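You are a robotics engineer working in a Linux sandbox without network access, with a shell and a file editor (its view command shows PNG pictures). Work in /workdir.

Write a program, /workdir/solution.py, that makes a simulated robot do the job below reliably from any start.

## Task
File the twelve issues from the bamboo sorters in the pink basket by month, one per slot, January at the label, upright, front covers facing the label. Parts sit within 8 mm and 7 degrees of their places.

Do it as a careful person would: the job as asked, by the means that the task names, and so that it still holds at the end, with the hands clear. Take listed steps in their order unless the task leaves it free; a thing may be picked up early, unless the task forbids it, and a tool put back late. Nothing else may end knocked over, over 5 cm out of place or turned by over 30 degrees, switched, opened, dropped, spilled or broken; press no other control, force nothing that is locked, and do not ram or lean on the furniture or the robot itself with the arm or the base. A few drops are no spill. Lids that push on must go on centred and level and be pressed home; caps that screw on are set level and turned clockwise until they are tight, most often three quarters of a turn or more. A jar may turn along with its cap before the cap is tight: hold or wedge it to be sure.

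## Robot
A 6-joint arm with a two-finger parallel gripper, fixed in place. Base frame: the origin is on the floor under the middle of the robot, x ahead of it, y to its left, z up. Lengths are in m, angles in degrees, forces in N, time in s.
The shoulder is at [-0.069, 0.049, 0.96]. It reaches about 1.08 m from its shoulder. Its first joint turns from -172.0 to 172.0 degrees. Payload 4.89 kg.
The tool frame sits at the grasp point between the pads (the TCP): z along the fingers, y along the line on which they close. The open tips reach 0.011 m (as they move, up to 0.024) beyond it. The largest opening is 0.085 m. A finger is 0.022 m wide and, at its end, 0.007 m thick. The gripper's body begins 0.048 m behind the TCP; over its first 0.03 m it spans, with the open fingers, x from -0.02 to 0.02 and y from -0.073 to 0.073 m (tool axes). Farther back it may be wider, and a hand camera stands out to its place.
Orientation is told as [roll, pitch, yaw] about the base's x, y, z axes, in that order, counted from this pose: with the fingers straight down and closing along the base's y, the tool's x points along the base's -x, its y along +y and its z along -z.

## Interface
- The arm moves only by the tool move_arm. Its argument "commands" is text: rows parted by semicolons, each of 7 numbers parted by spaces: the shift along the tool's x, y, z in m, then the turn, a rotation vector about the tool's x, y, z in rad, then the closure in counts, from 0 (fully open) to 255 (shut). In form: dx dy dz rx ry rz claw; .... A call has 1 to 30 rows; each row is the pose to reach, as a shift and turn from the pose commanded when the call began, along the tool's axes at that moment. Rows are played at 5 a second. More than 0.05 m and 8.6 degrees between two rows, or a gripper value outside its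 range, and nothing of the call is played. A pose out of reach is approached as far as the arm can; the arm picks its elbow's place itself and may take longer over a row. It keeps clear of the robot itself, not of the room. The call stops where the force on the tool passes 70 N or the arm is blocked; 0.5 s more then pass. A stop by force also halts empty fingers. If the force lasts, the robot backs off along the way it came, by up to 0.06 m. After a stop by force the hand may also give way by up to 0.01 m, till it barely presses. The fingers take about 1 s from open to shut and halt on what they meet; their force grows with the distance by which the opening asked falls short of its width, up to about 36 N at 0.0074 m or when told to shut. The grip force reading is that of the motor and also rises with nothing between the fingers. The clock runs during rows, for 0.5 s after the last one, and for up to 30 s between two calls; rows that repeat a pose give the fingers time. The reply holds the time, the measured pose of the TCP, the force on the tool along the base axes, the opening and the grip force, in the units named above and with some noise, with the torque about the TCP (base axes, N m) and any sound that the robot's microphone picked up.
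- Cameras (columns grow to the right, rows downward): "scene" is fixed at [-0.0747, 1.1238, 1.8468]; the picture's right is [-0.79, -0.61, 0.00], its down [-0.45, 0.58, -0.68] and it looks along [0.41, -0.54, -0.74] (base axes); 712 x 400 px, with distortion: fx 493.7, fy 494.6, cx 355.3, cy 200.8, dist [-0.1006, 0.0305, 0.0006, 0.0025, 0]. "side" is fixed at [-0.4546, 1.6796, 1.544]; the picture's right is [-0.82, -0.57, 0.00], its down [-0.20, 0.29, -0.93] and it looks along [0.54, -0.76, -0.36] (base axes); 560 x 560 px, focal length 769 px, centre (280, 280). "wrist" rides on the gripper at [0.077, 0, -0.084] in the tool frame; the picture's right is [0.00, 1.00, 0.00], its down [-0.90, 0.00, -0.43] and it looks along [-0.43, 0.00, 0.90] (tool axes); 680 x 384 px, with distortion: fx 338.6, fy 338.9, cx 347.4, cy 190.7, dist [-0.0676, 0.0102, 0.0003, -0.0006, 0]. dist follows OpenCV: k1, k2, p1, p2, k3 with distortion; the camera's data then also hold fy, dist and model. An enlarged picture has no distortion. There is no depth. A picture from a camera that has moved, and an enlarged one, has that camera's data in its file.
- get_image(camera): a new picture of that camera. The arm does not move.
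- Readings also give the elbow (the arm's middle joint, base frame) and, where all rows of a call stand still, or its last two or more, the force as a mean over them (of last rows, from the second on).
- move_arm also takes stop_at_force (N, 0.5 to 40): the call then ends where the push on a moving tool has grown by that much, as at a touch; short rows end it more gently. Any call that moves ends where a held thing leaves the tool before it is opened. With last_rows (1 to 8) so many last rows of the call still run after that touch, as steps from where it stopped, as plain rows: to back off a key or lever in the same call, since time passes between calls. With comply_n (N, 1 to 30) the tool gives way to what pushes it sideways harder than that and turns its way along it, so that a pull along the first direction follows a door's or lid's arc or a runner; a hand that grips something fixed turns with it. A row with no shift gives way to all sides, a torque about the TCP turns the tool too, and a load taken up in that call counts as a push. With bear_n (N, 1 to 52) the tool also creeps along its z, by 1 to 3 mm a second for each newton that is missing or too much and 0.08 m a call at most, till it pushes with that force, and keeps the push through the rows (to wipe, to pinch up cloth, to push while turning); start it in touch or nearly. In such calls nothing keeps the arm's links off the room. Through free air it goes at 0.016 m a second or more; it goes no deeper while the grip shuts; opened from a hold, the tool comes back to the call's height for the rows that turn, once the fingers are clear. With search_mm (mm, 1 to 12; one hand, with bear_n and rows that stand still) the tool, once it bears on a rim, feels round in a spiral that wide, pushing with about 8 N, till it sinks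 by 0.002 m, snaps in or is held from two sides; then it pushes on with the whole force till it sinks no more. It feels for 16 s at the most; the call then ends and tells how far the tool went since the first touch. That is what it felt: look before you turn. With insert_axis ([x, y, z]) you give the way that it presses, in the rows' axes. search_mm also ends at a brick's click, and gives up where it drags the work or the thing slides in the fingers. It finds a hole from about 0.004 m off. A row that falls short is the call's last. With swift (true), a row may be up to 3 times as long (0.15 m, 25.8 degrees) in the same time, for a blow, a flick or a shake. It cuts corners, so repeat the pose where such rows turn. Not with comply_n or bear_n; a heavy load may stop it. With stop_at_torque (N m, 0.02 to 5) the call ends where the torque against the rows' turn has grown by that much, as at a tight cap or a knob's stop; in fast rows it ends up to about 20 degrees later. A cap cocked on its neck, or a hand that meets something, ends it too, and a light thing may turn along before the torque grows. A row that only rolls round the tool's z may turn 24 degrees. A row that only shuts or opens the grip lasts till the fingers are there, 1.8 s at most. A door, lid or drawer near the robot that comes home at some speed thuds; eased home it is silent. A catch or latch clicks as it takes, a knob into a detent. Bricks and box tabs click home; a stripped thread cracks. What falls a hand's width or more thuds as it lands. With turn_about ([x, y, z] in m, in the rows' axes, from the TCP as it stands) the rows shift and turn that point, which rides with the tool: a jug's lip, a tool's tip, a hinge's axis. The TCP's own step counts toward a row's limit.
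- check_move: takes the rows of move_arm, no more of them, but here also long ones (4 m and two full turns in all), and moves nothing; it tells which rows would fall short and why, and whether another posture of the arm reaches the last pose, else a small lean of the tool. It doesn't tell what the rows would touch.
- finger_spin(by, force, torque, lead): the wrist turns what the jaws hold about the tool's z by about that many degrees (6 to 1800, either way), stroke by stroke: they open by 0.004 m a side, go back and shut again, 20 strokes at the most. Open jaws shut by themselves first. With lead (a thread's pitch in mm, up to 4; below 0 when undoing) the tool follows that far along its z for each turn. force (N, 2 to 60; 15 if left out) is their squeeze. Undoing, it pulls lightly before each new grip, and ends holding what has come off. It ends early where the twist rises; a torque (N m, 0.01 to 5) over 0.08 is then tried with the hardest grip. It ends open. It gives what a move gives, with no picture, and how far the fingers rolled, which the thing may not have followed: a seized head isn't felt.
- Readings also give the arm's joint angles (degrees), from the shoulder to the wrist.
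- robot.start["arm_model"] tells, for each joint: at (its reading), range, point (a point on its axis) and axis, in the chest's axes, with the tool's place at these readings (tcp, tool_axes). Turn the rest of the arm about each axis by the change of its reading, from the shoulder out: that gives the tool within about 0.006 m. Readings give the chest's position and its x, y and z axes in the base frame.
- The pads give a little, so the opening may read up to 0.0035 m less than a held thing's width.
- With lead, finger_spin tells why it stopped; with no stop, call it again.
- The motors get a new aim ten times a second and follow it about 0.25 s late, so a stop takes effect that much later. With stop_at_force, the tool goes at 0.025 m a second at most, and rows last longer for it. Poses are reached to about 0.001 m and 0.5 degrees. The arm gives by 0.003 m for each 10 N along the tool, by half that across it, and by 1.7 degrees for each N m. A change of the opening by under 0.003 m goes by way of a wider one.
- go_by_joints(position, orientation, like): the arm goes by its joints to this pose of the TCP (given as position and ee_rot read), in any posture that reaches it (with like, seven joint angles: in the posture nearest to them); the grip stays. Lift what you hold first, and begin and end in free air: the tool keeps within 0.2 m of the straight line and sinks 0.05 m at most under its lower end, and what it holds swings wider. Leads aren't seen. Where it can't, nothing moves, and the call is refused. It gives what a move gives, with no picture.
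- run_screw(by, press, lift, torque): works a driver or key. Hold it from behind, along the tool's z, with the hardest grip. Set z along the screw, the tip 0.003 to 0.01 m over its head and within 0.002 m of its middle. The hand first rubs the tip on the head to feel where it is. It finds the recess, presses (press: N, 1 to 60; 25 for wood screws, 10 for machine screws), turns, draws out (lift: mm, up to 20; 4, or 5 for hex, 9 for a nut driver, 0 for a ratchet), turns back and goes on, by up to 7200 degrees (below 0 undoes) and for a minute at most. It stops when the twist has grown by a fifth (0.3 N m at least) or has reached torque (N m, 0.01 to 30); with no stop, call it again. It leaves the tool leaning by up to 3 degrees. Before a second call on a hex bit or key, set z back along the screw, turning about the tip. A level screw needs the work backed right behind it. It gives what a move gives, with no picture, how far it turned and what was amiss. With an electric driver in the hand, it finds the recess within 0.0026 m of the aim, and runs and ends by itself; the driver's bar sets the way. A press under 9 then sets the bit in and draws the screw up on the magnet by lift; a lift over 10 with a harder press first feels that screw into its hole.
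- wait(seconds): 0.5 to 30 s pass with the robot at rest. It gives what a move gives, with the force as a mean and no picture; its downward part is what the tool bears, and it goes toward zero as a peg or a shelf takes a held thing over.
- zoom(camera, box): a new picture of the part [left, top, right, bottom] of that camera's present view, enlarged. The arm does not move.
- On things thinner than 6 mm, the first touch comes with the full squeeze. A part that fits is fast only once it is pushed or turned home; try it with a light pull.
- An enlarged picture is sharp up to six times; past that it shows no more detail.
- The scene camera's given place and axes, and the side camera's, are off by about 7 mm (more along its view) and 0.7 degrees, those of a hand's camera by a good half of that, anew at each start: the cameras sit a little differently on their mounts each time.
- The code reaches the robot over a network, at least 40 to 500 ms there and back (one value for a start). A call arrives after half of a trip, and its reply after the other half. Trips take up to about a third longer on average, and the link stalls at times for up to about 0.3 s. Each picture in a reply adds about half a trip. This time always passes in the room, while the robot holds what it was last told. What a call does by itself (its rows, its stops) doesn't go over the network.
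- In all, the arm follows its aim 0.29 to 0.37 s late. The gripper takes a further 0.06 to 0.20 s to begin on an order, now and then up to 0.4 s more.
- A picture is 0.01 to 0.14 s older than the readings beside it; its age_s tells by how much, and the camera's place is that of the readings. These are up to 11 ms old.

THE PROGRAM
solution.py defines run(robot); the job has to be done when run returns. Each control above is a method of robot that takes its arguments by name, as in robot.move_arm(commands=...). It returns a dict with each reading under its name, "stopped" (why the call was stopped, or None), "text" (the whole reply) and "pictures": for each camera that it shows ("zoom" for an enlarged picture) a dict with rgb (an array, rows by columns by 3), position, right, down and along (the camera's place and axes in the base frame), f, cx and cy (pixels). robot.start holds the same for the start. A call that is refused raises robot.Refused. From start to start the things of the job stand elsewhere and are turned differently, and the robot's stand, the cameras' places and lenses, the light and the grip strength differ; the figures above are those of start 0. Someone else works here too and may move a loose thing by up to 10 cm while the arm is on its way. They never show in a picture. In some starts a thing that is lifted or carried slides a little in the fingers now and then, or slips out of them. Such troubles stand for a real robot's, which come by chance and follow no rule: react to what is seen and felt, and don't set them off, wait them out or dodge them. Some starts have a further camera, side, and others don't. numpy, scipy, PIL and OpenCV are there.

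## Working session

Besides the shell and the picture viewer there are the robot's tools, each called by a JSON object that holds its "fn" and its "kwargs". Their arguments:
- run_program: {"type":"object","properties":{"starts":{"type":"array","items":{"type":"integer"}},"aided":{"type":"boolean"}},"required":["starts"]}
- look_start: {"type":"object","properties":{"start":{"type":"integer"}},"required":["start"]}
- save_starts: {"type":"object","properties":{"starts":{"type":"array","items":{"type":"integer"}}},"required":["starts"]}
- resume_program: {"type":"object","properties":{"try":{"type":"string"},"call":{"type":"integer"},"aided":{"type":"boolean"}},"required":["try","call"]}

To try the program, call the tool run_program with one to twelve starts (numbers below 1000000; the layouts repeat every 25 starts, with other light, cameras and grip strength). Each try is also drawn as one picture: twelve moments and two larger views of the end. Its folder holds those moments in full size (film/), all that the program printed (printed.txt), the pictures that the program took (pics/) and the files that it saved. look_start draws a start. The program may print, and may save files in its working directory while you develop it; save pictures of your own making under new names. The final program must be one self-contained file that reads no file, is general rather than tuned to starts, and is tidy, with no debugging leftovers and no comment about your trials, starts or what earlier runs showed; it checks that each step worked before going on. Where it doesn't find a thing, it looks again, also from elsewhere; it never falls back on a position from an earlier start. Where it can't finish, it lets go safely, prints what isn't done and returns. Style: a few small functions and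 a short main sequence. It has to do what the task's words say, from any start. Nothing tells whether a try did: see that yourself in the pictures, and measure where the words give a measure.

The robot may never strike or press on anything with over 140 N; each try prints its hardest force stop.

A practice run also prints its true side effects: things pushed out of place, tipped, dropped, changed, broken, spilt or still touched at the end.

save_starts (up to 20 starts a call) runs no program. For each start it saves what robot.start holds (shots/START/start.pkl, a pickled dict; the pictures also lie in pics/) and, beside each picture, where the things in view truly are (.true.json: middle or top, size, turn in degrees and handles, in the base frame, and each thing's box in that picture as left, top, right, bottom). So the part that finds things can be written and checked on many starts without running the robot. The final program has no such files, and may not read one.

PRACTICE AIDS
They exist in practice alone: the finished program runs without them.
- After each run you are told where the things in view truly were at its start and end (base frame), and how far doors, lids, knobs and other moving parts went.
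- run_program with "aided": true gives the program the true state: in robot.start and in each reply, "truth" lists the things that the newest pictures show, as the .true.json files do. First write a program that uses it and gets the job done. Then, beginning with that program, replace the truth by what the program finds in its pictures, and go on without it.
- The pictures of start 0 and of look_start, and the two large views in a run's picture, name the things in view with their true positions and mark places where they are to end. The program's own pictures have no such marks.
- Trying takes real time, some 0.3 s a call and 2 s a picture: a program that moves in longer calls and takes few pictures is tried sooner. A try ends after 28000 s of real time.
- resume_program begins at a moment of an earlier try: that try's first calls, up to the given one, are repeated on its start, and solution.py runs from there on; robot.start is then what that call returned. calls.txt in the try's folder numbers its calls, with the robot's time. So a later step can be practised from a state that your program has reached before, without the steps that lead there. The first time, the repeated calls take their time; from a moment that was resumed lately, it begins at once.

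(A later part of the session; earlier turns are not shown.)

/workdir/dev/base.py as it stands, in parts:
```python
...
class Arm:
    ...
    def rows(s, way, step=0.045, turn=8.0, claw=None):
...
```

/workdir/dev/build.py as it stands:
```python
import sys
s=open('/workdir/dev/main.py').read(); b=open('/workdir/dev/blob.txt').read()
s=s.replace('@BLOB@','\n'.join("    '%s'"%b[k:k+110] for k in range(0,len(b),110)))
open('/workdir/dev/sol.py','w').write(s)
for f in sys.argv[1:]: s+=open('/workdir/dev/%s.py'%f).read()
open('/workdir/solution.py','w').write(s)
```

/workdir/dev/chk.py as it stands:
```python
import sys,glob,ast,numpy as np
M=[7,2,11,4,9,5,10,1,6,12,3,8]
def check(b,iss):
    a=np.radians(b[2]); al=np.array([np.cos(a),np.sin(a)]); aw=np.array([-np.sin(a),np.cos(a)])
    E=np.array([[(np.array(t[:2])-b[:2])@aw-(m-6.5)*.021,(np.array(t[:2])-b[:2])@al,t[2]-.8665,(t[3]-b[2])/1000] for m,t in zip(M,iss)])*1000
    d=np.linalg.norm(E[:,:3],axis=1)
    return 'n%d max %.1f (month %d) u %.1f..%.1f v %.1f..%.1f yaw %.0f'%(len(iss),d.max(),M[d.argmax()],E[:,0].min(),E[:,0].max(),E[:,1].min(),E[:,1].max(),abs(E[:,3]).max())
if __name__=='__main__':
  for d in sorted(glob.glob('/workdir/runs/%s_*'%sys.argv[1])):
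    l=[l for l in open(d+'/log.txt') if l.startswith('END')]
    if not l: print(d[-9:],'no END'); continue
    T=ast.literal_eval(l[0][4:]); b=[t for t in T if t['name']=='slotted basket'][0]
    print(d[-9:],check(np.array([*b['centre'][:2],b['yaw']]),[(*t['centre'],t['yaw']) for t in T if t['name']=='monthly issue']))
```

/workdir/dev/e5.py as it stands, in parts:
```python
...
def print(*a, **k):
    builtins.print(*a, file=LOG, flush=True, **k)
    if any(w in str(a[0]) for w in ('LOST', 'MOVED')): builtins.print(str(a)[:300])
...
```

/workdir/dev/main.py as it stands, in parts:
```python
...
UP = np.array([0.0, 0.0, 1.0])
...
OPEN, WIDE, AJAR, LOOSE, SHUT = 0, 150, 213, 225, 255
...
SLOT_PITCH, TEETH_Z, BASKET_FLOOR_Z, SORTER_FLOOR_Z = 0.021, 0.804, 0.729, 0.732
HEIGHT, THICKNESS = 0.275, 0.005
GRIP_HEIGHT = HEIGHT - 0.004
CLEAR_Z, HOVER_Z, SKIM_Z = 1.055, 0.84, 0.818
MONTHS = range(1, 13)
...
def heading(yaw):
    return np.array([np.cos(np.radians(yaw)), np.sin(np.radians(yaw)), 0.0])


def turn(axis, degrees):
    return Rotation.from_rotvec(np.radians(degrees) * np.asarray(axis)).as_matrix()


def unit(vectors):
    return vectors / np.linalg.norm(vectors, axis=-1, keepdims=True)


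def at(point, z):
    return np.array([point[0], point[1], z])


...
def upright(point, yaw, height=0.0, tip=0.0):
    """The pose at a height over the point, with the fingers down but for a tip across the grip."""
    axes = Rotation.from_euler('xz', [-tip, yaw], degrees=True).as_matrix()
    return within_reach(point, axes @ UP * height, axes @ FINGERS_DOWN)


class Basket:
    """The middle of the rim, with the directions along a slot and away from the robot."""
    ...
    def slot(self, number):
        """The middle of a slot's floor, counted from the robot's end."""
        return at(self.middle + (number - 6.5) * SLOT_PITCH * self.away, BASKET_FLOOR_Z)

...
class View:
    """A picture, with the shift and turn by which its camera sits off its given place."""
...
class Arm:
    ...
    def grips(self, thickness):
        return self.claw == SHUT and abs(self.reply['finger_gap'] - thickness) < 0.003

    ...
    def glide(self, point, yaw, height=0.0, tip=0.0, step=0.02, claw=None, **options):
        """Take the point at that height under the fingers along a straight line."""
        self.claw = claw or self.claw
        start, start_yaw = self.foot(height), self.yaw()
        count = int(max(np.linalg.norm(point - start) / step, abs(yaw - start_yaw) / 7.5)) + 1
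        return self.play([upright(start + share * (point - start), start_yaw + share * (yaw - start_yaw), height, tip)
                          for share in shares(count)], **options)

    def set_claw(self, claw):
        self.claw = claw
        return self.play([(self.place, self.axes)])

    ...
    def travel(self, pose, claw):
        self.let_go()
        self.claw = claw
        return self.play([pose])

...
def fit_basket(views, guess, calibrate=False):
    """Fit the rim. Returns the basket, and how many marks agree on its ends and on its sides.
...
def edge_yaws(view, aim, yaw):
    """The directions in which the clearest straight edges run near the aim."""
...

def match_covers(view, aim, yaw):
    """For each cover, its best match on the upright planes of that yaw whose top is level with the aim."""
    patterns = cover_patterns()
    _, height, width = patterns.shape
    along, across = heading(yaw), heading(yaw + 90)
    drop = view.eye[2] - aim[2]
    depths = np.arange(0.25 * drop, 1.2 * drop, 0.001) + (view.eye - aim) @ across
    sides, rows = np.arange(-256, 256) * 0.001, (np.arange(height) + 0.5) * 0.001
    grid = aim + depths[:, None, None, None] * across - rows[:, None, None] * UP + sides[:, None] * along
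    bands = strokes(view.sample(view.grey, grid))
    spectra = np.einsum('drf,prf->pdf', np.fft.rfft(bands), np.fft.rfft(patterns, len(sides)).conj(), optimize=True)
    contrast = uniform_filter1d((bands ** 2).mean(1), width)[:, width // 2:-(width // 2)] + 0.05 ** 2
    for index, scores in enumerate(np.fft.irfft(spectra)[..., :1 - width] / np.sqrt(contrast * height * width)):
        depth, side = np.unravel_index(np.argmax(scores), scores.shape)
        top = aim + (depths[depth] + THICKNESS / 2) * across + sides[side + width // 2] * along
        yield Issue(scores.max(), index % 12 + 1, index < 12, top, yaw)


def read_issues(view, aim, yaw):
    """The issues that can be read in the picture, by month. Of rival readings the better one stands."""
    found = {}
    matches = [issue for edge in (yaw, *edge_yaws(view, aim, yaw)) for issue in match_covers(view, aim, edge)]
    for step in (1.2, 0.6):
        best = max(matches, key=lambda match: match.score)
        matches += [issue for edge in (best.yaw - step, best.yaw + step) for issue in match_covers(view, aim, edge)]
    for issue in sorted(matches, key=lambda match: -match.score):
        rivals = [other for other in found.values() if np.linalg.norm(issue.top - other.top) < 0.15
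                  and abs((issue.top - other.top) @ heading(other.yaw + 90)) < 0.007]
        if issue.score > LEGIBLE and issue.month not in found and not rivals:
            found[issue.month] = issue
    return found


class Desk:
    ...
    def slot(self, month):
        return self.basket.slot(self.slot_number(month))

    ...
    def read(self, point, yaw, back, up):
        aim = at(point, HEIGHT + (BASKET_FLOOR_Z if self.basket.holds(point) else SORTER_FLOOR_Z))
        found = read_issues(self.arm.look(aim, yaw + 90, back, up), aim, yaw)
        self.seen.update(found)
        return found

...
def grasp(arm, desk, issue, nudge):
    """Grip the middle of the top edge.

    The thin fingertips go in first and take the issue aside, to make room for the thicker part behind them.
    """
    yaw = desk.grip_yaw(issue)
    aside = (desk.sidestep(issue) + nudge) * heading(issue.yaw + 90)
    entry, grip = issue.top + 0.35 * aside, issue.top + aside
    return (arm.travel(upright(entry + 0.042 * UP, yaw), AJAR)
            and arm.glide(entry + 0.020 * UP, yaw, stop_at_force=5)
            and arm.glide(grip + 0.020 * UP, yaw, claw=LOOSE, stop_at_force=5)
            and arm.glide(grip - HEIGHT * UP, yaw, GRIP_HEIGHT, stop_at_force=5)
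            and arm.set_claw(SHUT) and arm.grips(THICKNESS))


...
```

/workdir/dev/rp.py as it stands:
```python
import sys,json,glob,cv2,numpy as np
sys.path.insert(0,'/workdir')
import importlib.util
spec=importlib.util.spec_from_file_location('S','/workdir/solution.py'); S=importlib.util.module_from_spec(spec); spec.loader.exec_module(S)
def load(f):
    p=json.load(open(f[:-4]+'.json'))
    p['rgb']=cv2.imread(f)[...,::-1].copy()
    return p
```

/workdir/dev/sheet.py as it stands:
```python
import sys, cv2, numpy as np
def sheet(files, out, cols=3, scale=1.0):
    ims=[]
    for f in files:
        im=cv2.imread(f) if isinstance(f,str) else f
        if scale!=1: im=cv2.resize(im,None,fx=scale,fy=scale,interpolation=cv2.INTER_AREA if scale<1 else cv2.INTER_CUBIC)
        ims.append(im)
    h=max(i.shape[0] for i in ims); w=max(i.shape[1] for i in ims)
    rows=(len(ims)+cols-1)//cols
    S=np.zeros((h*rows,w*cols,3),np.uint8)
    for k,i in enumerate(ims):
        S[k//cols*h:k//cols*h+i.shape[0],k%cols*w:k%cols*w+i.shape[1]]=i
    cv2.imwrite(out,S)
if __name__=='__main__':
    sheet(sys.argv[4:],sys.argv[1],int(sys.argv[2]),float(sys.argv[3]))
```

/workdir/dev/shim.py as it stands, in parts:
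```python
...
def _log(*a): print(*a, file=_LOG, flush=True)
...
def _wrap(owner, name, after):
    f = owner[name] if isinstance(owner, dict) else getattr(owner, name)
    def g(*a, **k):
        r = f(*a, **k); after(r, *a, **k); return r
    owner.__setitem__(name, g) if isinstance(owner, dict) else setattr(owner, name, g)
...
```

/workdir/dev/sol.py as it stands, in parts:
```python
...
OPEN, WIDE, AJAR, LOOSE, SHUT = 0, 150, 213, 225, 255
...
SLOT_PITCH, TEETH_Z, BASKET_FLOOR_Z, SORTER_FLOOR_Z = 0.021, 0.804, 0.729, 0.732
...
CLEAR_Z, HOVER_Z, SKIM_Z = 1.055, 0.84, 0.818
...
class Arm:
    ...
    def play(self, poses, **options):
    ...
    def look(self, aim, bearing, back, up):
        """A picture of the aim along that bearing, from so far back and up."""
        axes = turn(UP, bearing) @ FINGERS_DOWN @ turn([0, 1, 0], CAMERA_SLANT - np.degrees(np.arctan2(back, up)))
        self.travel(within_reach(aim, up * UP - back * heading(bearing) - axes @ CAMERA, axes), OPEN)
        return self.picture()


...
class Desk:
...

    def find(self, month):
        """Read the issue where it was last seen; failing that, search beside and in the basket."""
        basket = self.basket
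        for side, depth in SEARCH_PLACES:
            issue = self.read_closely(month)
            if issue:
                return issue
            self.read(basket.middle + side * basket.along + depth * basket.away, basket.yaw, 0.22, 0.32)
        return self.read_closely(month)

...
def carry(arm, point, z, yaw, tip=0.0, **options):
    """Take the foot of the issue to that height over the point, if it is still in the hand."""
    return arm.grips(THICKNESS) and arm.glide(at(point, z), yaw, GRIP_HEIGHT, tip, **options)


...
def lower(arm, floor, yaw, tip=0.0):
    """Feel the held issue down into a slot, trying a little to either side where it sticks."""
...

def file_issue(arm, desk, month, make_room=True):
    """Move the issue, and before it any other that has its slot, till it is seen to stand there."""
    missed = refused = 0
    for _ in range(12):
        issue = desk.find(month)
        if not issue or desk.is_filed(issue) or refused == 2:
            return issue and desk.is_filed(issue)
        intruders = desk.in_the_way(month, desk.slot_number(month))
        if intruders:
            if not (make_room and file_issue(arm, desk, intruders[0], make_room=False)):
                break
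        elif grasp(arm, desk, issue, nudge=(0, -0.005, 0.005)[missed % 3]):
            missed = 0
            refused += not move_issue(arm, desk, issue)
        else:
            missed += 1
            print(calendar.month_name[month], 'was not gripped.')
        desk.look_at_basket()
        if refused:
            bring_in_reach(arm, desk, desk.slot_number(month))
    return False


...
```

{"fn": "resume_program", "kwargs": {"try": "023_start413", "call": 297, "aided": true}}

```text
start 413: the program ran to its end; ended at 834 s after 46 calls; force stops 1, the hardest at 82 N; side effects: none; picture: runs/024_start413/film.png
truly, at the start (base frame, m): slotted basket middle [0.512, 0.602, 0.769], turned -47.0 degrees; monthly issue middle [0.243, 0.721, 0.87], turned -45.0 degrees; monthly issue middle [0.269, 0.743, 0.87], turned -45.0 degrees; monthly issue middle [0.293, 0.767, 0.87], turned 135.0 degrees; monthly issue middle [0.315, 0.793, 0.87], turned 135.0 degrees; monthly issue middle [0.343, 0.813, 0.87], turned -45.0 degrees; monthly issue middle [0.365, 0.839, 0.87], turned -45.0 degrees; monthly issue middle [0.644, 0.327, 0.87], turned -53.0 degrees; monthly issue middle [0.672, 0.347, 0.87], turned -53.0 degrees; monthly issue middle [0.702, 0.363, 0.87], turned 127.0 degrees; monthly issue middle [0.73, 0.383, 0.87], turned -53.0 degrees; monthly issue middle [0.757, 0.403, 0.87], turned -53.0 degrees; monthly issue middle [0.782, 0.426, 0.87], turned -53.0 degrees
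truly, at the end (base frame, m): slotted basket middle [0.508, 0.6, 0.769], turned -47.0 degrees; monthly issue middle [0.243, 0.721, 0.87], turned -45.0 degrees; monthly issue middle [0.269, 0.743, 0.87], turned -45.0 degrees; monthly issue middle [0.577, 0.664, 0.866], turned -47.0 degrees; monthly issue middle [0.315, 0.793, 0.87], turned 135.0 degrees; monthly issue middle [0.341, 0.812, 0.869], turned -45.0 degrees; monthly issue middle [0.363, 0.837, 0.869], turned -45.0 degrees; monthly issue middle [0.566, 0.651, 0.866], turned -47.0 degrees; monthly issue middle [0.676, 0.351, 0.869], turned -56.0 degrees; monthly issue middle [0.726, 0.328, 0.869], turned 124.0 degrees; monthly issue middle [0.593, 0.677, 0.866], turned -47.0 degrees; monthly issue middle [0.771, 0.398, 0.87], turned -56.0 degrees; monthly issue middle [0.794, 0.419, 0.869], turned -56.0 degrees; bamboo sorter middle [0.307, 0.781, 0.757], turned -45.0 degrees
truly, parts that move: front half of issue eighteen turns from 0 (shut) to 178 (open) degrees: -0 at the start, -0 to -0 on the way, -0 at the end
top u -4.4 0.0
['grasp', 'travel'] 12 u -3.0 z 42.5 [7.1, 3.3, -44.5] [-0.4, 0.9, -0.1] 0.0142 None []
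['grasp', 'glide'] 2 u -3.7 z 19.5 [5.8, 2.7, -44.6] [0.8, -0.7, 0.0] 0.0142 None []
['grasp', 'glide'] 1 u -4.0 z 20.0 [5.8, 2.7, -44.6] [0.0, -0.1, 0.0] 0.0102 None []
['grasp', 'glide'] 2 u -11.9 z -2.0 [2.5, 1.2, -44.8] [1.5, 2.0, -1.3] 0.0105 stopped in row 2: the force on the tool changed by as much as was asked; the commanded pose now lies on the row's line, as far along as the tool got []
top u -9.5 0.0
['grasp', 'travel'] 12 u -11.2 z 43.3 [6.3, 2.8, -45.0] [-0.1, -0.2, 0.9] 0.0141 None []
['grasp', 'glide'] 2 u -11.9 z 21.0 [4.5, 2.0, -44.9] [-0.7, -0.7, -1.4] 0.0141 None []
['grasp', 'glide'] 1 u -13.7 z 20.9 [4.1, 1.8, -44.5] [1.1, 2.7, -0.7] 0.0104 None []
['grasp', 'glide'] 2 u -13.6 z 20.1 [3.8, 1.6, -44.6] [1.9, 1.6, 0.1] 0.0104 stopped in row 1: the force on the tool changed by as much as was asked; the commanded pose now lies on the row's line, as far along as the tool got []
top u -9.4 0.0
['grasp', 'travel'] 12 u -7.4 z 40.9 [6.7, 3.3, -44.8] [0.7, 1.4, -0.1] 0.0145 None []
['grasp', 'glide'] 2 u -7.8 z 19.8 [4.9, 2.5, -44.8] [-1.0, 0.5, -0.5] 0.0145 None []
['grasp', 'glide'] 1 u -4.7 z 20.2 [5.7, 2.7, -44.8] [0.2, -0.2, 0.5] 0.0105 None []
['grasp', 'glide'] 2 u -12.0 z -0.4 [2.7, 1.0, -44.9] [1.2, 0.4, -1.0] 0.0105 stopped in row 2: the force on the tool changed by as much as was asked; the commanded pose now lies on the row's line, as far along as the tool got []
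```

```bash
cd /workdir && python3 - <<'E'
s=open('dev/main.py').read()
def rep(a,b):
    global s
    assert s.count(a)==1,a
    s=s.replace(a,b)
rep('''    The thin fingertips go in first and take the issue aside, to make room for the thicker part behind them.
''','''    The thin fingertips go in first and take the issue aside, to make room for the thicker part behind them.
    Where the hand leans for reach, it leans the issue with it as far as the slot allows.
''')
rep('''    return (arm.travel(upright(entry + 0.042 * UP, yaw), AJAR)
            and arm.glide(entry + 0.020 * UP, yaw, stop_at_force=5)
            and arm.glide(grip + 0.020 * UP, yaw, claw=LOOSE, stop_at_force=5)
            and arm.glide(grip - HEIGHT * UP, yaw, GRIP_HEIGHT, stop_at_force=5)
            and arm.set_claw(SHUT) and arm.grips(THICKNESS))
''','''    if not (arm.travel(upright(entry + 0.042 * UP, yaw), AJAR)
            and arm.glide(entry + 0.020 * UP, yaw, stop_at_force=5)
            and arm.glide(grip + 0.020 * UP, yaw, claw=LOOSE, stop_at_force=5)
            and arm.glide(grip - GRIP_DEPTH * UP, yaw, stop_at_force=5)):
        return False
    arm.glide(grip - HEIGHT * UP, yaw, GRIP_HEIGHT, stop_at_force=3)
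    return arm.set_claw(SHUT) and arm.grips(THICKNESS)
''')
rep('''HEIGHT, THICKNESS = 0.275, 0.005
GRIP_HEIGHT = HEIGHT - 0.004
''','''HEIGHT, THICKNESS, GRIP_DEPTH = 0.275, 0.005, 0.004
GRIP_HEIGHT = HEIGHT - GRIP_DEPTH
''')
rep('''def match_covers(view, aim, yaw):
    """For each cover, its best match on the upright planes of that yaw whose top is level with the aim."""
''','''def match_covers(view, aim, yaw, lean):
    """For each cover, its best match on the planes of that yaw and lean whose top is level with the aim."""
''')
rep('''    along, across = heading(yaw), heading(yaw + 90)
    drop =''','''    along, across, upward = heading(yaw), heading(yaw + 90), leaning(yaw, lean)
    drop =''')
rep("- rows[:, None, None] * UP + sides[:, None] * along\n    bands","- rows[:, None, None] * upward + sides[:, None] * along\n    bands")
rep('''def read_issues(view, aim, yaw):
    """The issues that can be read in the picture, by month. Of rival readings the better one stands."""
    found = {}
    matches = [issue for edge in (yaw, *edge_yaws(view, aim, yaw)) for issue in match_covers(view, aim, edge)]
    for step in (1.2, 0.6):
        best = max(matches, key=lambda match: match.score)
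        matches += [issue for edge in (best.yaw - step, best.yaw + step) for issue in match_covers(view, aim, edge)]
''','''def read_issues(view, aim, yaw, lean=0):
    """The issues that can be read in the picture, by month. Of rival readings the better one stands."""
    def match_at(*yaws):
        return [issue for edge in yaws for issue in match_covers(view, aim, edge, lean)]

    found, matches = {}, match_at(yaw, *edge_yaws(view, aim, yaw))
    for step in (1.2, 0.6):
        best = max(matches, key=lambda match: match.score)
        matches += match_at(best.yaw - step, best.yaw + step)
''')
rep('''def unit(vectors):''','''def leaning(yaw, lean):
    """The direction from foot to top of an issue that leans back by so many degrees."""
    return turn(heading(yaw), -lean) @ UP


def unit(vectors):''')
open('dev/main.py','w').write(s)
E
python3 dev/build.py; cat > dev/t37.py <<'E'
from rp import *
import time
d='/workdir/runs/023_start414/pics/'
w=sorted(glob.glob(d+'*wrist.png'))
V=[S.View(load(f)) for f in w[2:5]]
b,e,s=S.fit_basket(V,S.Basket(0.476,0.568,-48),calibrate=True); mount=V[0].mount
for n in (185,):
    v=S.View(load(d+'%d_wrist.png'%n),mount); print(n,(v.eye-b.middle)@b.away,v.eye[2])
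    foot=S.at(b.slot(6),0.797)
    for lean in range(0,50,3):
        t=time.time()
        F=S.read_issues(v,foot+S.HEIGHT*S.leaning(b.yaw,lean),b.yaw,lean)
        print(lean,'%.1fs'%(time.time()-t),[(m,i.front,'%.2f yaw %.1f u %.1f v %.1f z %.3f'%(i.score,i.yaw,1000*(i.top-b.middle)@b.away,1000*(i.top-b.middle)@b.along,i.top[2])) for m,i in F.items()])
E
cd dev; python3 t37.py
```

```text
185 -0.18039591464928648 1.3252
0 8.1s []
3 7.8s []
6 7.5s []
9 7.7s []
12 7.1s []
15 7.2s []
18 8.2s []
21 8.0s []
24 7.2s []
27 8.4s [(9, True, '0.82 yaw -47.4 u 87.9 v -8.0 z 1.042')]
30 9.5s [(9, True, '0.73 yaw -47.9 u 93.7 v -8.3 z 1.035')]
33 9.3s []
36 8.8s []
39 9.5s []
42 9.8s []
45 10.0s []
48 10.1s []
```

```bash
cd /workdir && python3 - <<'E'
s=open('dev/main.py').read()
def rep(a,b):
    global s
    assert s.count(a)==1,a
    s=s.replace(a,b)
rep('''    def find(self, month):''','''    def read_leaning(self, fallen):
        """Read an issue that came down on the teeth where it was last held, and leans back from there."""
        foot, yaw = at(fallen.top, TEETH_Z), fallen.yaw
        view = self.arm.look(foot + HEIGHT * leaning(yaw, 15), yaw + 90, 0.22, 0.27)
        leans = np.degrees(np.arccos(np.arange(HEIGHT, 0.2, -0.005) / HEIGHT))
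        readings = [read_issues(view, foot + HEIGHT * leaning(yaw, lean), yaw, 0.75 * lean) for lean in leans]
        return max((found[fallen.month] for found in readings if fallen.month in found),
                   key=lambda issue: issue.score, default=None)

    def find(self, month):''')
rep('''def file_issue(arm, desk, month, make_room=True):''','''def stand_up(arm, desk, fallen):
    """If the fallen issue is seen to lean, draw it upright between loose fingers and set it into the slot beneath."""
    issue = desk.read_leaning(fallen)
    if not issue:
        return False
    print(calendar.month_name[issue.month], 'leans on the teeth and is stood up.')
    overhang = (issue.top - fallen.top) @ heading(issue.yaw + 90)
    foot = issue.top - HEIGHT * leaning(issue.yaw, np.degrees(np.arcsin(np.clip(overhang / HEIGHT, -0.7, 0.7))))
    if (arm.travel(upright(issue.top + 0.06 * UP, issue.yaw), WIDE)
            and arm.glide(issue.top + 0.006 * UP, issue.yaw, stop_at_force=5)
            and arm.glide(foot, issue.yaw, GRIP_HEIGHT, stop_at_force=8) and arm.set_claw(SHUT)):
        lower(arm, at(foot, BASKET_FLOOR_Z), issue.yaw)
    desk.seen[issue.month] = issue._replace(top=foot + HEIGHT * UP)
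    return True


def file_issue(arm, desk, month, make_room=True):''')
rep('''        issue = desk.find(month)
        if not issue or desk.is_filed''','''        last_seen = desk.seen.get(month)
        issue = desk.find(month)
        if not issue and last_seen and stand_up(arm, desk, last_seen):
            continue
        if not issue or desk.is_filed''')
open('dev/main.py','w').write(s)
E
cat > dev/fault4.py <<'E'


# ---- practice fault: leave some issues leaning back on the teeth
_bo = bring_over; _done = set(); _CAP = 3200
_PLAN = {}
def bring_over(arm, desk, month):
    if not _PLAN:
        k = int(abs(desk.arm.mount[0]) * 1e6) % 3
        _PLAN.update([{10: (6, 0.004, 0.790), 7: (5, 0.0, 0.785), 4: (1, -0.003, 0.79)},
                      {11: (6, 0.0, 0.790), 8: (3, 0.008, 0.80), 5: (4, 0.01, 0.805)},
                      {9: (3, 0.0, 0.79), 6: (2, 0.003, 0.79), 3: (1, 0.0, 0.79)}][k])
    r = _bo(arm, desk, month)
    if r and month in _PLAN and month not in _done:
        _done.add(month)
        number, off, z = _PLAN[month]
        b = desk.basket; foot = b.slot(number) + off * b.away
        gap = (month + 1 - number) * SLOT_PITCH - off - 0.01
        tip = min(16, np.degrees(np.arctan2(gap, 0.215)) - 2)
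        carry(arm, foot, HOVER_Z, b.yaw)
        for t in np.linspace(0, tip, 4)[1:]: carry(arm, foot, HOVER_Z - 0.02 * t / tip, b.yaw, tip=t)
        carry(arm, foot, z, b.yaw, tip=tip, stop_at_force=3)
        _log('FAULT', month, number, round(tip), arm.foot().round(3))
        arm.set_claw(OPEN)
        arm.play([(arm.place + 0.1 * UP, arm.axes)])
        arm.glide(at(foot, 0.95), b.yaw, GRIP_HEIGHT)
        arm.set_claw(SHUT)
        return False
    return r
def _lean(r, desk, fallen):
    T = [(t['centre'], t['tilt']) for t in _T['t'] if t['name'] == 'monthly issue' and (t['tilt'] > 3 or not 0.862 < t['centre'][2] < 0.874)]
    _log('LEANING', r, T, fallen.top.round(3))
_wrap(Desk, 'read_leaning', _lean)
E
python3 dev/build.py shim fault4; awk 'length>120' dev/sol.py | wc -l; cat > dev/t38.py <<'E'
import sys; sys.path.insert(0,'/workdir/dev')
import sol as S, json, cv2, glob, numpy as np
def load(f):
    p=json.load(open(f[:-4]+'.json')); p['rgb']=cv2.imread(f)[...,::-1].copy(); return p
d='/workdir/runs/023_start414/pics/'
w=sorted(glob.glob(d+'*wrist.png'))
V=[S.View(load(f)) for f in w[2:5]]
b,e,s=S.fit_basket(V,S.Basket(0.476,0.568,-48),calibrate=True); mount=V[0].mount
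v=S.View(load(d+'185_wrist.png'),mount)
for lean in range(0,50,8):
    print(lean,[round(i.score,2) for i in S.match_covers(v,S.at(b.slot(10),1.042),-47.4,lean) if i.month==9 and i.front])
E
python3 dev/t38.py
```

```text
0
0 [np.float64(0.8)]
8 [np.float64(0.86)]
16 [np.float64(0.87)]
24 [np.float64(0.85)]
32 [np.float64(0.81)]
40 [np.float64(0.75)]
48 [np.float64(0.69)]
```

{"fn": "run_program", "kwargs": {"starts": [414,413,502,503], "aided": true}}

```text
start 414: the program ran to its end; ended at 1388 s after 462 calls; force stops 0; side effects: none; picture: runs/025_start414/film.png
truly, at the start (base frame, m): slotted basket middle [0.476, 0.568, 0.769], turned -48.0 degrees; monthly issue middle [0.208, 0.686, 0.87], turned -45.0 degrees; monthly issue middle [0.234, 0.708, 0.87], turned -45.0 degrees; monthly issue middle [0.258, 0.732, 0.87], turned 135.0 degrees; monthly issue middle [0.28, 0.758, 0.87], turned 135.0 degrees; monthly issue middle [0.308, 0.778, 0.87], turned -45.0 degrees; monthly issue middle [0.33, 0.804, 0.87], turned -45.0 degrees; monthly issue middle [0.592, 0.312, 0.87], turned -51.0 degrees; monthly issue middle [0.618, 0.334, 0.87], turned -51.0 degrees; monthly issue middle [0.648, 0.351, 0.87], turned 129.0 degrees; monthly issue middle [0.675, 0.372, 0.87], turned -51.0 degrees; monthly issue middle [0.701, 0.394, 0.87], turned -51.0 degrees; monthly issue middle [0.726, 0.417, 0.87], turned -51.0 degrees
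truly, at the end (base frame, m): slotted basket middle [0.476, 0.568, 0.769], turned -48.0 degrees; monthly issue middle [0.485, 0.578, 0.867], turned -48.0 degrees; monthly issue middle [0.234, 0.707, 0.87], turned -45.0 degrees; monthly issue middle [0.546, 0.636, 0.867], turned -48.0 degrees; monthly issue middle [0.28, 0.758, 0.87], turned 135.0 degrees; monthly issue middle [0.517, 0.606, 0.866], turned -48.0 degrees; monthly issue middle [0.321, 0.787, 0.903], turned -45.0 degrees; monthly issue middle [0.532, 0.62, 0.867], turned -47.0 degrees; monthly issue middle [0.618, 0.334, 0.87], turned -51.0 degrees; monthly issue middle [0.468, 0.56, 0.866], turned -48.0 degrees; monthly issue middle [0.561, 0.649, 0.867], turned -47.0 degrees; monthly issue middle [0.701, 0.394, 0.87], turned -51.0 degrees; monthly issue middle [0.5, 0.592, 0.867], turned -48.0 degrees
truly, parts that move: parcel scale tare button slides from 0 (shut) to 2 (open) mm: -0 at the start, -0 to -0 on the way, -0 at the end; front half of issue eighteen turns from 0 (shut) to 178 (open) degrees: -0 at the start, -0 to -0 on the way, -0 at the end
November slipped out of the fingers.
November leans on the teeth and is stood up.
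August slipped out of the fingers.
August leans on the teeth and is stood up.
July slipped out of the fingers.
May slipped out of the fingers.
Not filed: January, February, March, April, May

start 413: the program ran to its end; ended at 1880 s after 673 calls; force stops 0; side effects: none; picture: runs/025_start413/film.png
truly, at the start (base frame, m): slotted basket middle [0.512, 0.602, 0.769], turned -47.0 degrees; monthly issue middle [0.243, 0.721, 0.87], turned -45.0 degrees; monthly issue middle [0.269, 0.743, 0.87], turned -45.0 degrees; monthly issue middle [0.293, 0.767, 0.87], turned 135.0 degrees; monthly issue middle [0.315, 0.793, 0.87], turned 135.0 degrees; monthly issue middle [0.343, 0.813, 0.87], turned -45.0 degrees; monthly issue middle [0.365, 0.839, 0.87], turned -45.0 degrees; monthly issue middle [0.644, 0.327, 0.87], turned -53.0 degrees; monthly issue middle [0.672, 0.347, 0.87], turned -53.0 degrees; monthly issue middle [0.702, 0.363, 0.87], turned 127.0 degrees; monthly issue middle [0.73, 0.383, 0.87], turned -53.0 degrees; monthly issue middle [0.757, 0.403, 0.87], turned -53.0 degrees; monthly issue middle [0.782, 0.426, 0.87], turned -53.0 degrees
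truly, at the end (base frame, m): slotted basket middle [0.509, 0.601, 0.769], turned -47.0 degrees; monthly issue middle [0.519, 0.609, 0.867], turned -47.0 degrees; monthly issue middle [0.437, 0.539, 0.866], turned -47.0 degrees; monthly issue middle [0.581, 0.667, 0.866], turned -47.0 degrees; monthly issue middle [0.473, 0.565, 0.867], turned -47.0 degrees; monthly issue middle [0.55, 0.637, 0.867], turned -47.0 degrees; monthly issue middle [0.488, 0.582, 0.866], turned -47.0 degrees; monthly issue middle [0.565, 0.653, 0.867], turned -47.0 degrees; monthly issue middle [0.425, 0.521, 0.866], turned -46.0 degrees; monthly issue middle [0.504, 0.595, 0.866], turned -47.0 degrees; monthly issue middle [0.595, 0.682, 0.866], turned -47.0 degrees; monthly issue middle [0.456, 0.549, 0.866], turned -47.0 degrees; monthly issue middle [0.534, 0.625, 0.866], turned -47.0 degrees
truly, parts that move: front half of issue eighteen turns from 0 (shut) to 178 (open) degrees: -0 at the start, -0 to -0 on the way, -0 at the end; parcel scale tare button slides from 0 (shut) to 2 (open) mm: -0 at the start, -0 to -0 on the way, -0 at the end
September slipped out of the fingers.
September leans on the teeth and is stood up.
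June slipped out of the fingers.
June leans on the teeth and is stood up.
June slipped out of the fingers.
March slipped out of the fingers.
March leans on the teeth and is stood up.
February slipped out of the fingers.
All twelve are filed.

start 502: the program ran to its end; ended at 1739 s after 643 calls; force stops 0; side effects: none; picture: runs/025_start502/film.png
truly, at the start (base frame, m): slotted basket middle [0.54, 0.514, 0.769], turned -46.0 degrees; monthly issue middle [0.256, 0.636, 0.87], turned -50.0 degrees; monthly issue middle [0.284, 0.655, 0.87], turned -50.0 degrees; monthly issue middle [0.31, 0.677, 0.87], turned 130.0 degrees; monthly issue middle [0.334, 0.702, 0.87], turned 130.0 degrees; monthly issue middle [0.363, 0.719, 0.87], turned -50.0 degrees; monthly issue middle [0.387, 0.743, 0.87], turned -50.0 degrees; monthly issue middle [0.674, 0.219, 0.87], turned -43.0 degrees; monthly issue middle [0.697, 0.244, 0.87], turned -43.0 degrees; monthly issue middle [0.724, 0.265, 0.87], turned 137.0 degrees; monthly issue middle [0.747, 0.29, 0.87], turned -43.0 degrees; monthly issue middle [0.77, 0.315, 0.87], turned -43.0 degrees; monthly issue middle [0.791, 0.342, 0.87], turned -43.0 degrees; bamboo sorter middle [0.325, 0.691, 0.757], turned -50.0 degrees
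truly, at the end (base frame, m): slotted basket middle [0.54, 0.514, 0.769], turned -46.0 degrees; monthly issue middle [0.548, 0.521, 0.866], turned -46.0 degrees; monthly issue middle [0.475, 0.451, 0.866], turned -46.0 degrees; monthly issue middle [0.607, 0.58, 0.866], turned -46.0 degrees; monthly issue middle [0.504, 0.481, 0.866], turned -46.0 degrees; monthly issue middle [0.578, 0.55, 0.866], turned -45.0 degrees; monthly issue middle [0.52, 0.494, 0.866], turned -46.0 degrees; monthly issue middle [0.594, 0.567, 0.867], turned -46.0 degrees; monthly issue middle [0.458, 0.432, 0.866], turned -46.0 degrees; monthly issue middle [0.534, 0.509, 0.867], turned -46.0 degrees; monthly issue middle [0.622, 0.595, 0.866], turned -46.0 degrees; monthly issue middle [0.489, 0.464, 0.867], turned -46.0 degrees; monthly issue middle [0.564, 0.538, 0.867], turned -46.0 degrees
truly, parts that move: parcel scale tare button slides from 0 (shut) to 2 (open) mm: -0 at the start, -0 to -0 on the way, -0 at the end; front half of issue eighteen turns from 0 (shut) to 178 (open) degrees: -0 at the start, -0 to -0 on the way, -0 at the end
November slipped out of the fingers.
September slipped out of the fingers.
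September leans on the teeth and is stood up.
June slipped out of the fingers.
June leans on the teeth and is stood up.
June slipped out of the fingers.
March slipped out of the fingers.
March leans on the teeth and is stood up.
All twelve are filed.

start 503: the program ran to its end; ended at 1648 s after 641 calls; force stops 0; side effects: none; picture: runs/025_start503/film.png
truly, at the start (base frame, m): slotted basket middle [0.605, 0.478, 0.769], turned -46.0 degrees; monthly issue middle [0.303, 0.593, 0.87], turned -50.0 degrees; monthly issue middle [0.331, 0.613, 0.87], turned -50.0 degrees; monthly issue middle [0.357, 0.634, 0.87], turned 130.0 degrees; monthly issue middle [0.381, 0.658, 0.87], turned 130.0 degrees; monthly issue middle [0.411, 0.676, 0.87], turned -50.0 degrees; monthly issue middle [0.435, 0.7, 0.87], turned -50.0 degrees; monthly issue middle [0.702, 0.177, 0.87], turned -39.0 degrees; monthly issue middle [0.724, 0.203, 0.87], turned -39.0 degrees; monthly issue middle [0.75, 0.225, 0.87], turned 141.0 degrees; monthly issue middle [0.771, 0.252, 0.87], turned -39.0 degrees; monthly issue middle [0.793, 0.278, 0.87], turned -39.0 degrees; monthly issue middle [0.812, 0.306, 0.87], turned -39.0 degrees; bamboo sorter middle [0.756, 0.238, 0.757], turned -39.0 degrees
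truly, at the end (base frame, m): slotted basket middle [0.605, 0.478, 0.769], turned -46.0 degrees; monthly issue middle [0.615, 0.488, 0.866], turned -46.0 degrees; monthly issue middle [0.54, 0.413, 0.867], turned -46.0 degrees; monthly issue middle [0.673, 0.543, 0.866], turned -46.0 degrees; monthly issue middle [0.57, 0.444, 0.866], turned -46.0 degrees; monthly issue middle [0.645, 0.517, 0.866], turned -46.0 degrees; monthly issue middle [0.581, 0.453, 0.867], turned -46.0 degrees; monthly issue middle [0.661, 0.53, 0.866], turned -46.0 degrees; monthly issue middle [0.525, 0.398, 0.867], turned -46.0 degrees; monthly issue middle [0.599, 0.474, 0.866], turned -46.0 degrees; monthly issue middle [0.691, 0.56, 0.866], turned -46.0 degrees; monthly issue middle [0.555, 0.428, 0.866], turned -46.0 degrees; monthly issue middle [0.629, 0.502, 0.867], turned -46.0 degrees
truly, parts that move: parcel scale tare button slides from 0 (shut) to 2 (open) mm: -0 at the start, -0 to -0 on the way, -0 at the end; front half of issue eighteen turns from 0 (shut) to 178 (open) degrees: -0 at the start, -0 to -0 on the way, -0 at the end
December slipped out of the fingers.
November slipped out of the fingers.
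August slipped out of the fingers.
August leans on the teeth and is stood up.
May slipped out of the fingers.
May leans on the teeth and is stood up.
May slipped out of the fingers.
May stood in its slot when filed, but cannot be read at the last look.
All twelve are filed.
```

```bash
cd /workdir; for s in 414 413 502 503; do echo "== $s"; grep -E "FAULT|LEANING|STOP|FORCE|MISSING|FAILED|NOTE" runs/025_start$s/log.txt | sed 's/np.float64//g; s/array//g' | cut -c1-250; done; python3 dev/chk.py 025
```

```text
== 414
   STOP 48 120.5 lower<seat row 5: FORCE [0.5552, 0.6423, 1.0047] [0.6, 0.1, -0.2] 0.0046
FAULT 11 6 16 [0.467 0.56  0.79 ]
   NOTE 80 ['out of reach, approached as far as the arm can: row 2 (row 2: joint 3 at its end (1 is at the shoulder); short by 0.034 m and 0.0 degrees)']
   PUT FAILED 82 [0.467 0.56  0.951] 0.0002
MISSING 11 [{'name': 'monthly issue', 'centre': [0.494, 0.584, 0.914], 'size': [0.205, 0.005, 0.275], 'yaw': -48.0, 'tilt': 15, 'foot_top_z': [0.781, 1.047]}]
LEANING Issue(score=(0.8031777937368103), month=11, front=True, top=([0.52046961, 0.60725715, 1.049     ]), yaw=(-46.68292931604119)) [([0.494, 0.584, 0.914], 15)] [0.467 0.56  1.226]
FAULT 8 3 16 [0.426 0.523 0.8  ]
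   PUT FAILED 247 [0.425 0.523 0.95 ] 0.0
MISSING 8 [{'name': 'monthly issue', 'centre': [0.447, 0.541, 0.914], 'size': [0.205, 0.005, 0.275], 'yaw': -48.0, 'tilt': 15, 'foot_top_z': [0.781, 1.048]}]
LEANING Issue(score=(0.7757656398035815), month=8, front=True, top=([0.47251899, 0.56400184, 1.049     ]), yaw=(-46.816953920831196)) [([0.447, 0.541, 0.914], 15)] [0.425 0.523 1.225]
   STOP 336 976.2 lift<bring_over row 7: SLIP [0.2064, 0.6849, 1.1012] [1.2, 1.1, -1.1] 0.0
   PUT FAILED 336 [0.205 0.684 0.83 ] 0.0
   STOP 415 1161.7 lift<bring_over row 14: SLIP [0.3134, 0.7581, 1.2197] [0.4, -0.3, 0.2] 0.0
   PUT FAILED 415 [0.326 0.802 0.953] 0.0
MISSING 5 [{'name': 'monthly issue', 'centre': [0.321, 0.787, 0.903], 'size': [0.205, 0.005, 0.275], 'yaw': -45.0, 'tilt': 10, 'foot_top_z': [0.767, 1.039]}]
LEANING None [([0.321, 0.787, 0.903], 10)] [0.326 0.802 1.228]
== 413
   FORCE 78 draw_basket<bring_in_reach [0.4004, 0.4965, 0.8212] [-6.0, -5.3, 4.9] [0.19, -0.12, -0.1]
FAULT 9 3 16 [0.455 0.549 0.79 ]
   NOTE 167 ['out of reach, approached as far as the arm can: row 2 (row 2: joint 3 at its end (1 is at the shoulder); short by 0.008 m and 0.0 degrees)']
   PUT FAILED 169 [0.455 0.547 0.95 ] 0.0001
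MISSING 9 [{'name': 'monthly issue', 'centre': [0.481, 0.573, 0.914], 'size': [0.205, 0.005, 0.275], 'yaw': -47.0, 'tilt': 15, 'foot_top_z': [0.78, 1.048]}]
LEANING Issue(score=(0.7972873958065568), month=9, front=True, top=([0.50622228, 0.5961749 , 1.049     ]), yaw=(-45.95981856932745)) [([0.481, 0.573, 0.914], 15)] [0.455 0.547 1.225]
FAULT 6 2 16 [0.442 0.536 0.79 ]
   NOTE 332 ['out of reach, approached as far as the arm can: row 3 (row 3: joint 3 at its end (1 is at the shoulder); short by 0.012 m and 0.0 degrees)']
   PUT FAILED 334 [0.442 0.536 0.951] 0.0
MISSING 6 [{'name': 'monthly issue', 'centre': [0.466, 0.558, 0.914], 'size': [0.205, 0.005, 0.275], 'yaw': -47.0, 'tilt': 15, 'foot_top_z': [0.78, 1.048]}]
LEANING Issue(score=(0.7894864068519701), month=6, front=True, top=([0.49114164, 0.58141654, 1.049     ]), yaw=(-46.452937028279074)) [([0.466, 0.558, 0.914], 15)] [0.442 0.536 1.226]
   STOP 399 1140.1 set_claw<picture row 1: SLIP [0.4378, 0.5301, 1.0896] [-0.5, 0.3, -0.8] 0.0001
   PUT FAILED 400 [0.438 0.53  0.819] 0.0001
   STOP 440 1231.5 grasp<file_issue row 2: FORCE [0.3591, 0.8283, 1.0035] [0.6, 1.5, -0.1] 0.0105
FAULT 3 1 12 [0.425 0.52  0.79 ]
   PUT FAILED 518 [0.425 0.519 0.951] 0.0003
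MISSING 3 [{'name': 'monthly issue', 'centre': [0.442, 0.538, 0.913], 'size': [0.205, 0.005, 0.275], 'yaw': -47.0, 'tilt': 11, 'foot_top_z': [0.778, 1.049]}]
LEANING Issue(score=(0.7791794338957538), month=3, front=True, top=([0.46059197, 0.55494244, 1.049     ]), yaw=(-45.85065415590264)) [([0.442, 0.538, 0.913], 11)] [0.425 0.519 1.226]
   STOP 619 1764.2 lower<seat row 3: SLIP [0.4357, 0.5307, 1.0607] [0.8, 0.0, -0.8] 0.0
   PUT FAILED 619 [0.44  0.536 0.79 ] 0.0
   STOP 650 1835.8 lower<seat row 5: FORCE [0.4207, 0.5161, 1.0006] [0.4, 0.3, -1.6] 0.005
== 502
   STOP 73 173.2 bring_over<bring_over row 6: SLIP [0.5317, 0.5064, 1.2196] [-0.1, -0.5, 0.1] 0.0
   NOTE 73 ['heard: thud']
   PUT FAILED 73 [0.533 0.507 0.949] 0.0
FAULT 9 3 16 [0.487 0.463 0.79 ]
   PUT FAILED 160 [0.487 0.463 0.95 ] 0.0
MISSING 9 [{'name': 'monthly issue', 'centre': [0.513, 0.487, 0.914], 'size': [0.205, 0.005, 0.275], 'yaw': -46.0, 'tilt': 15, 'foot_top_z': [0.781, 1.047]}]
LEANING Issue(score=(0.8190557364727626), month=9, front=True, top=([0.53808156, 0.51237578, 1.049     ]), yaw=(-45.65407079962536)) [([0.513, 0.487, 0.914], 15)] [0.487 0.463 1.225]
FAULT 6 2 16 [0.474 0.45  0.79 ]
   PUT FAILED 325 [0.475 0.45  0.95 ] 0.0
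MISSING 6 [{'name': 'monthly issue', 'centre': [0.496, 0.475, 0.914], 'size': [0.205, 0.005, 0.275], 'yaw': -46.0, 'tilt': 16, 'foot_top_z': [0.781, 1.047]}]
LEANING Issue(score=(0.7885859541517398), month=6, front=True, top=([0.52292215, 0.5015855 , 1.049     ]), yaw=(-45.62772477444312)) [([0.496, 0.475, 0.914], 16)] [0.474 0.45  1.225]
   STOP 394 1079.6 lower<seat row 5: FORCE [0.5289, 0.5038, 1.0277] [0.5, -0.4, -0.3] 0.0001
   PUT FAILED 394 [0.533 0.508 0.757] 0.0001
FAULT 3 1 12 [0.457 0.433 0.79 ]
   PUT FAILED 488 [0.456 0.433 0.95 ] 0.0002
MISSING 3 [{'name': 'monthly issue', 'centre': [0.475, 0.45, 0.913], 'size': [0.205, 0.005, 0.275], 'yaw': -46.0, 'tilt': 11, 'foot_top_z': [0.778, 1.049]}]
LEANING Issue(score=(0.7688865411254198), month=3, front=True, top=([0.49388847, 0.46840502, 1.049     ]), yaw=(-44.42131607077518)) [([0.475, 0.45, 0.913], 11)] [0.457 0.433 1.225]
== 503
   STOP 37 82.5 lift<bring_over row 7: SLIP [0.7733, 0.2537, 1.0988] [0.5, -0.4, -0.1] 0.0
   PUT FAILED 37 [0.772 0.255 0.828] 0.0
   STOP 90 200.7 bring_over<bring_over row 10: SLIP [0.5827, 0.4561, 1.1557] [-0.2, -0.2, 0.5] 0.0
   NOTE 90 ['heard: thud']
   PUT FAILED 90 [0.583 0.456 0.885] 0.0
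   STOP 204 437.9 bring_over<put_in_slot row 1: FORCE [0.6111, 0.4823, 1.0631] [0.7, -0.5, -2.0] 0.0048
FAULT 8 3 16 [0.558 0.431 0.802]
   NOTE 206 ['out of reach, approached as far as the arm can: row 3 (row 3: joint 3 at its end (1 is at the shoulder); short by 0.023 m and 0.0 degrees)']
   PUT FAILED 208 [0.557 0.431 0.949] 0.0
MISSING 8 [{'name': 'monthly issue', 'centre': [0.604, 0.473, 0.906], 'size': [0.205, 0.005, 0.275], 'yaw': -46.0, 'tilt': 31, 'foot_top_z': [0.786, 1.025]}]
LEANING Issue(score=(0.8550805848263066), month=8, front=True, top=([0.65381608, 0.52294621, 1.024     ]), yaw=(-45.09909084423305)) [([0.604, 0.473, 0.906], 31)] [0.557 0.431 1.224]
   STOP 369 885.4 bring_over<put_in_slot row 1: FORCE [0.5864, 0.461, 1.0825] [0.6, 0.5, 0.1] 0.0046
FAULT 5 4 4 [0.574 0.449 0.812]
   PUT FAILED 373 [0.573 0.447 0.95 ] 0.0
MISSING 5 [{'name': 'monthly issue', 'centre': [0.591, 0.465, 0.937], 'size': [0.205, 0.005, 0.275], 'yaw': -46.0, 'tilt': 10, 'foot_top_z': [0.801, 1.073]}]
LEANING Issue(score=(0.8120137997256349), month=5, front=True, top=([0.60614904, 0.48061923, 1.074     ]), yaw=(-45.77665453360761)) [([0.591, 0.465, 0.937], 10)] [0.573 0.447 1.225]
   STOP 425 1092.2 lower<stand_up row 1: FORCE [0.572, 0.4479, 1.0737] [0.5, -0.5, 0.1] 0.0048
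   STOP 428 1096.7 lower<stand_up row 3: FORCE [0.575, 0.4495, 1.0738] [0.0, 1.2, 0.1] 0.0048
   STOP 431 1101.2 lower<stand_up row 3: FORCE [0.5703, 0.4459, 1.0734] [0.4, -0.7, 1.2] 0.0048
   STOP 449 1142.0 lift<skim row 5: SLIP [0.5783, 0.4519, 1.087] [0.0, 0.8, -0.1] 0.0
   PUT FAILED 449 [0.578 0.451 0.816] 0.0
MISSING 5 []
_start413 n12 max 3.8 (month 2) u -0.7..3.2 v -3.8..1.9 yaw 1
_start414 n12 max 306.2 (month 3) u -0.8..124.3 v -272.3..279.9 yaw 183
_start502 n12 max 4.0 (month 2) u -0.5..4.0 v -1.3..2.0 yaw 1
_start503 n12 max 3.7 (month 4) u -3.1..3.7 v -1.3..2.0 yaw 0
```

```bash
cd /workdir && cat > dev/t39.py <<'E'
import sys,pickle,cv2,numpy as np
sys.path.insert(0,'/workdir/dev')
from sheet import sheet
Sh=pickle.load(open('/workdir/runs/025_start414/shots.pkl','rb'))
print([o['tag'] for o in Sh[-16:]])
ims=[]
for o in [Sh[k] for k in (-14,-13,-11,-1)]:
    p=list(o['pictures'].values())[0]; im=cv2.imdecode(p['rgb'],1)[...,::-1]
    im=np.ascontiguousarray((255*(im/255.)**0.75).astype(np.uint8)); cv2.putText(im,o['tag'],(5,20),0,0.6,(0,255,255),2); ims.append(im)
sheet(ims,'/workdir/view/a.png',2,1)
E
python3 dev/t39.py
```

```text
['408', '419', '422', '425', '428', '431', '434', '437', '440', '443', '446', '449', '452', '455', '458', '461']
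```

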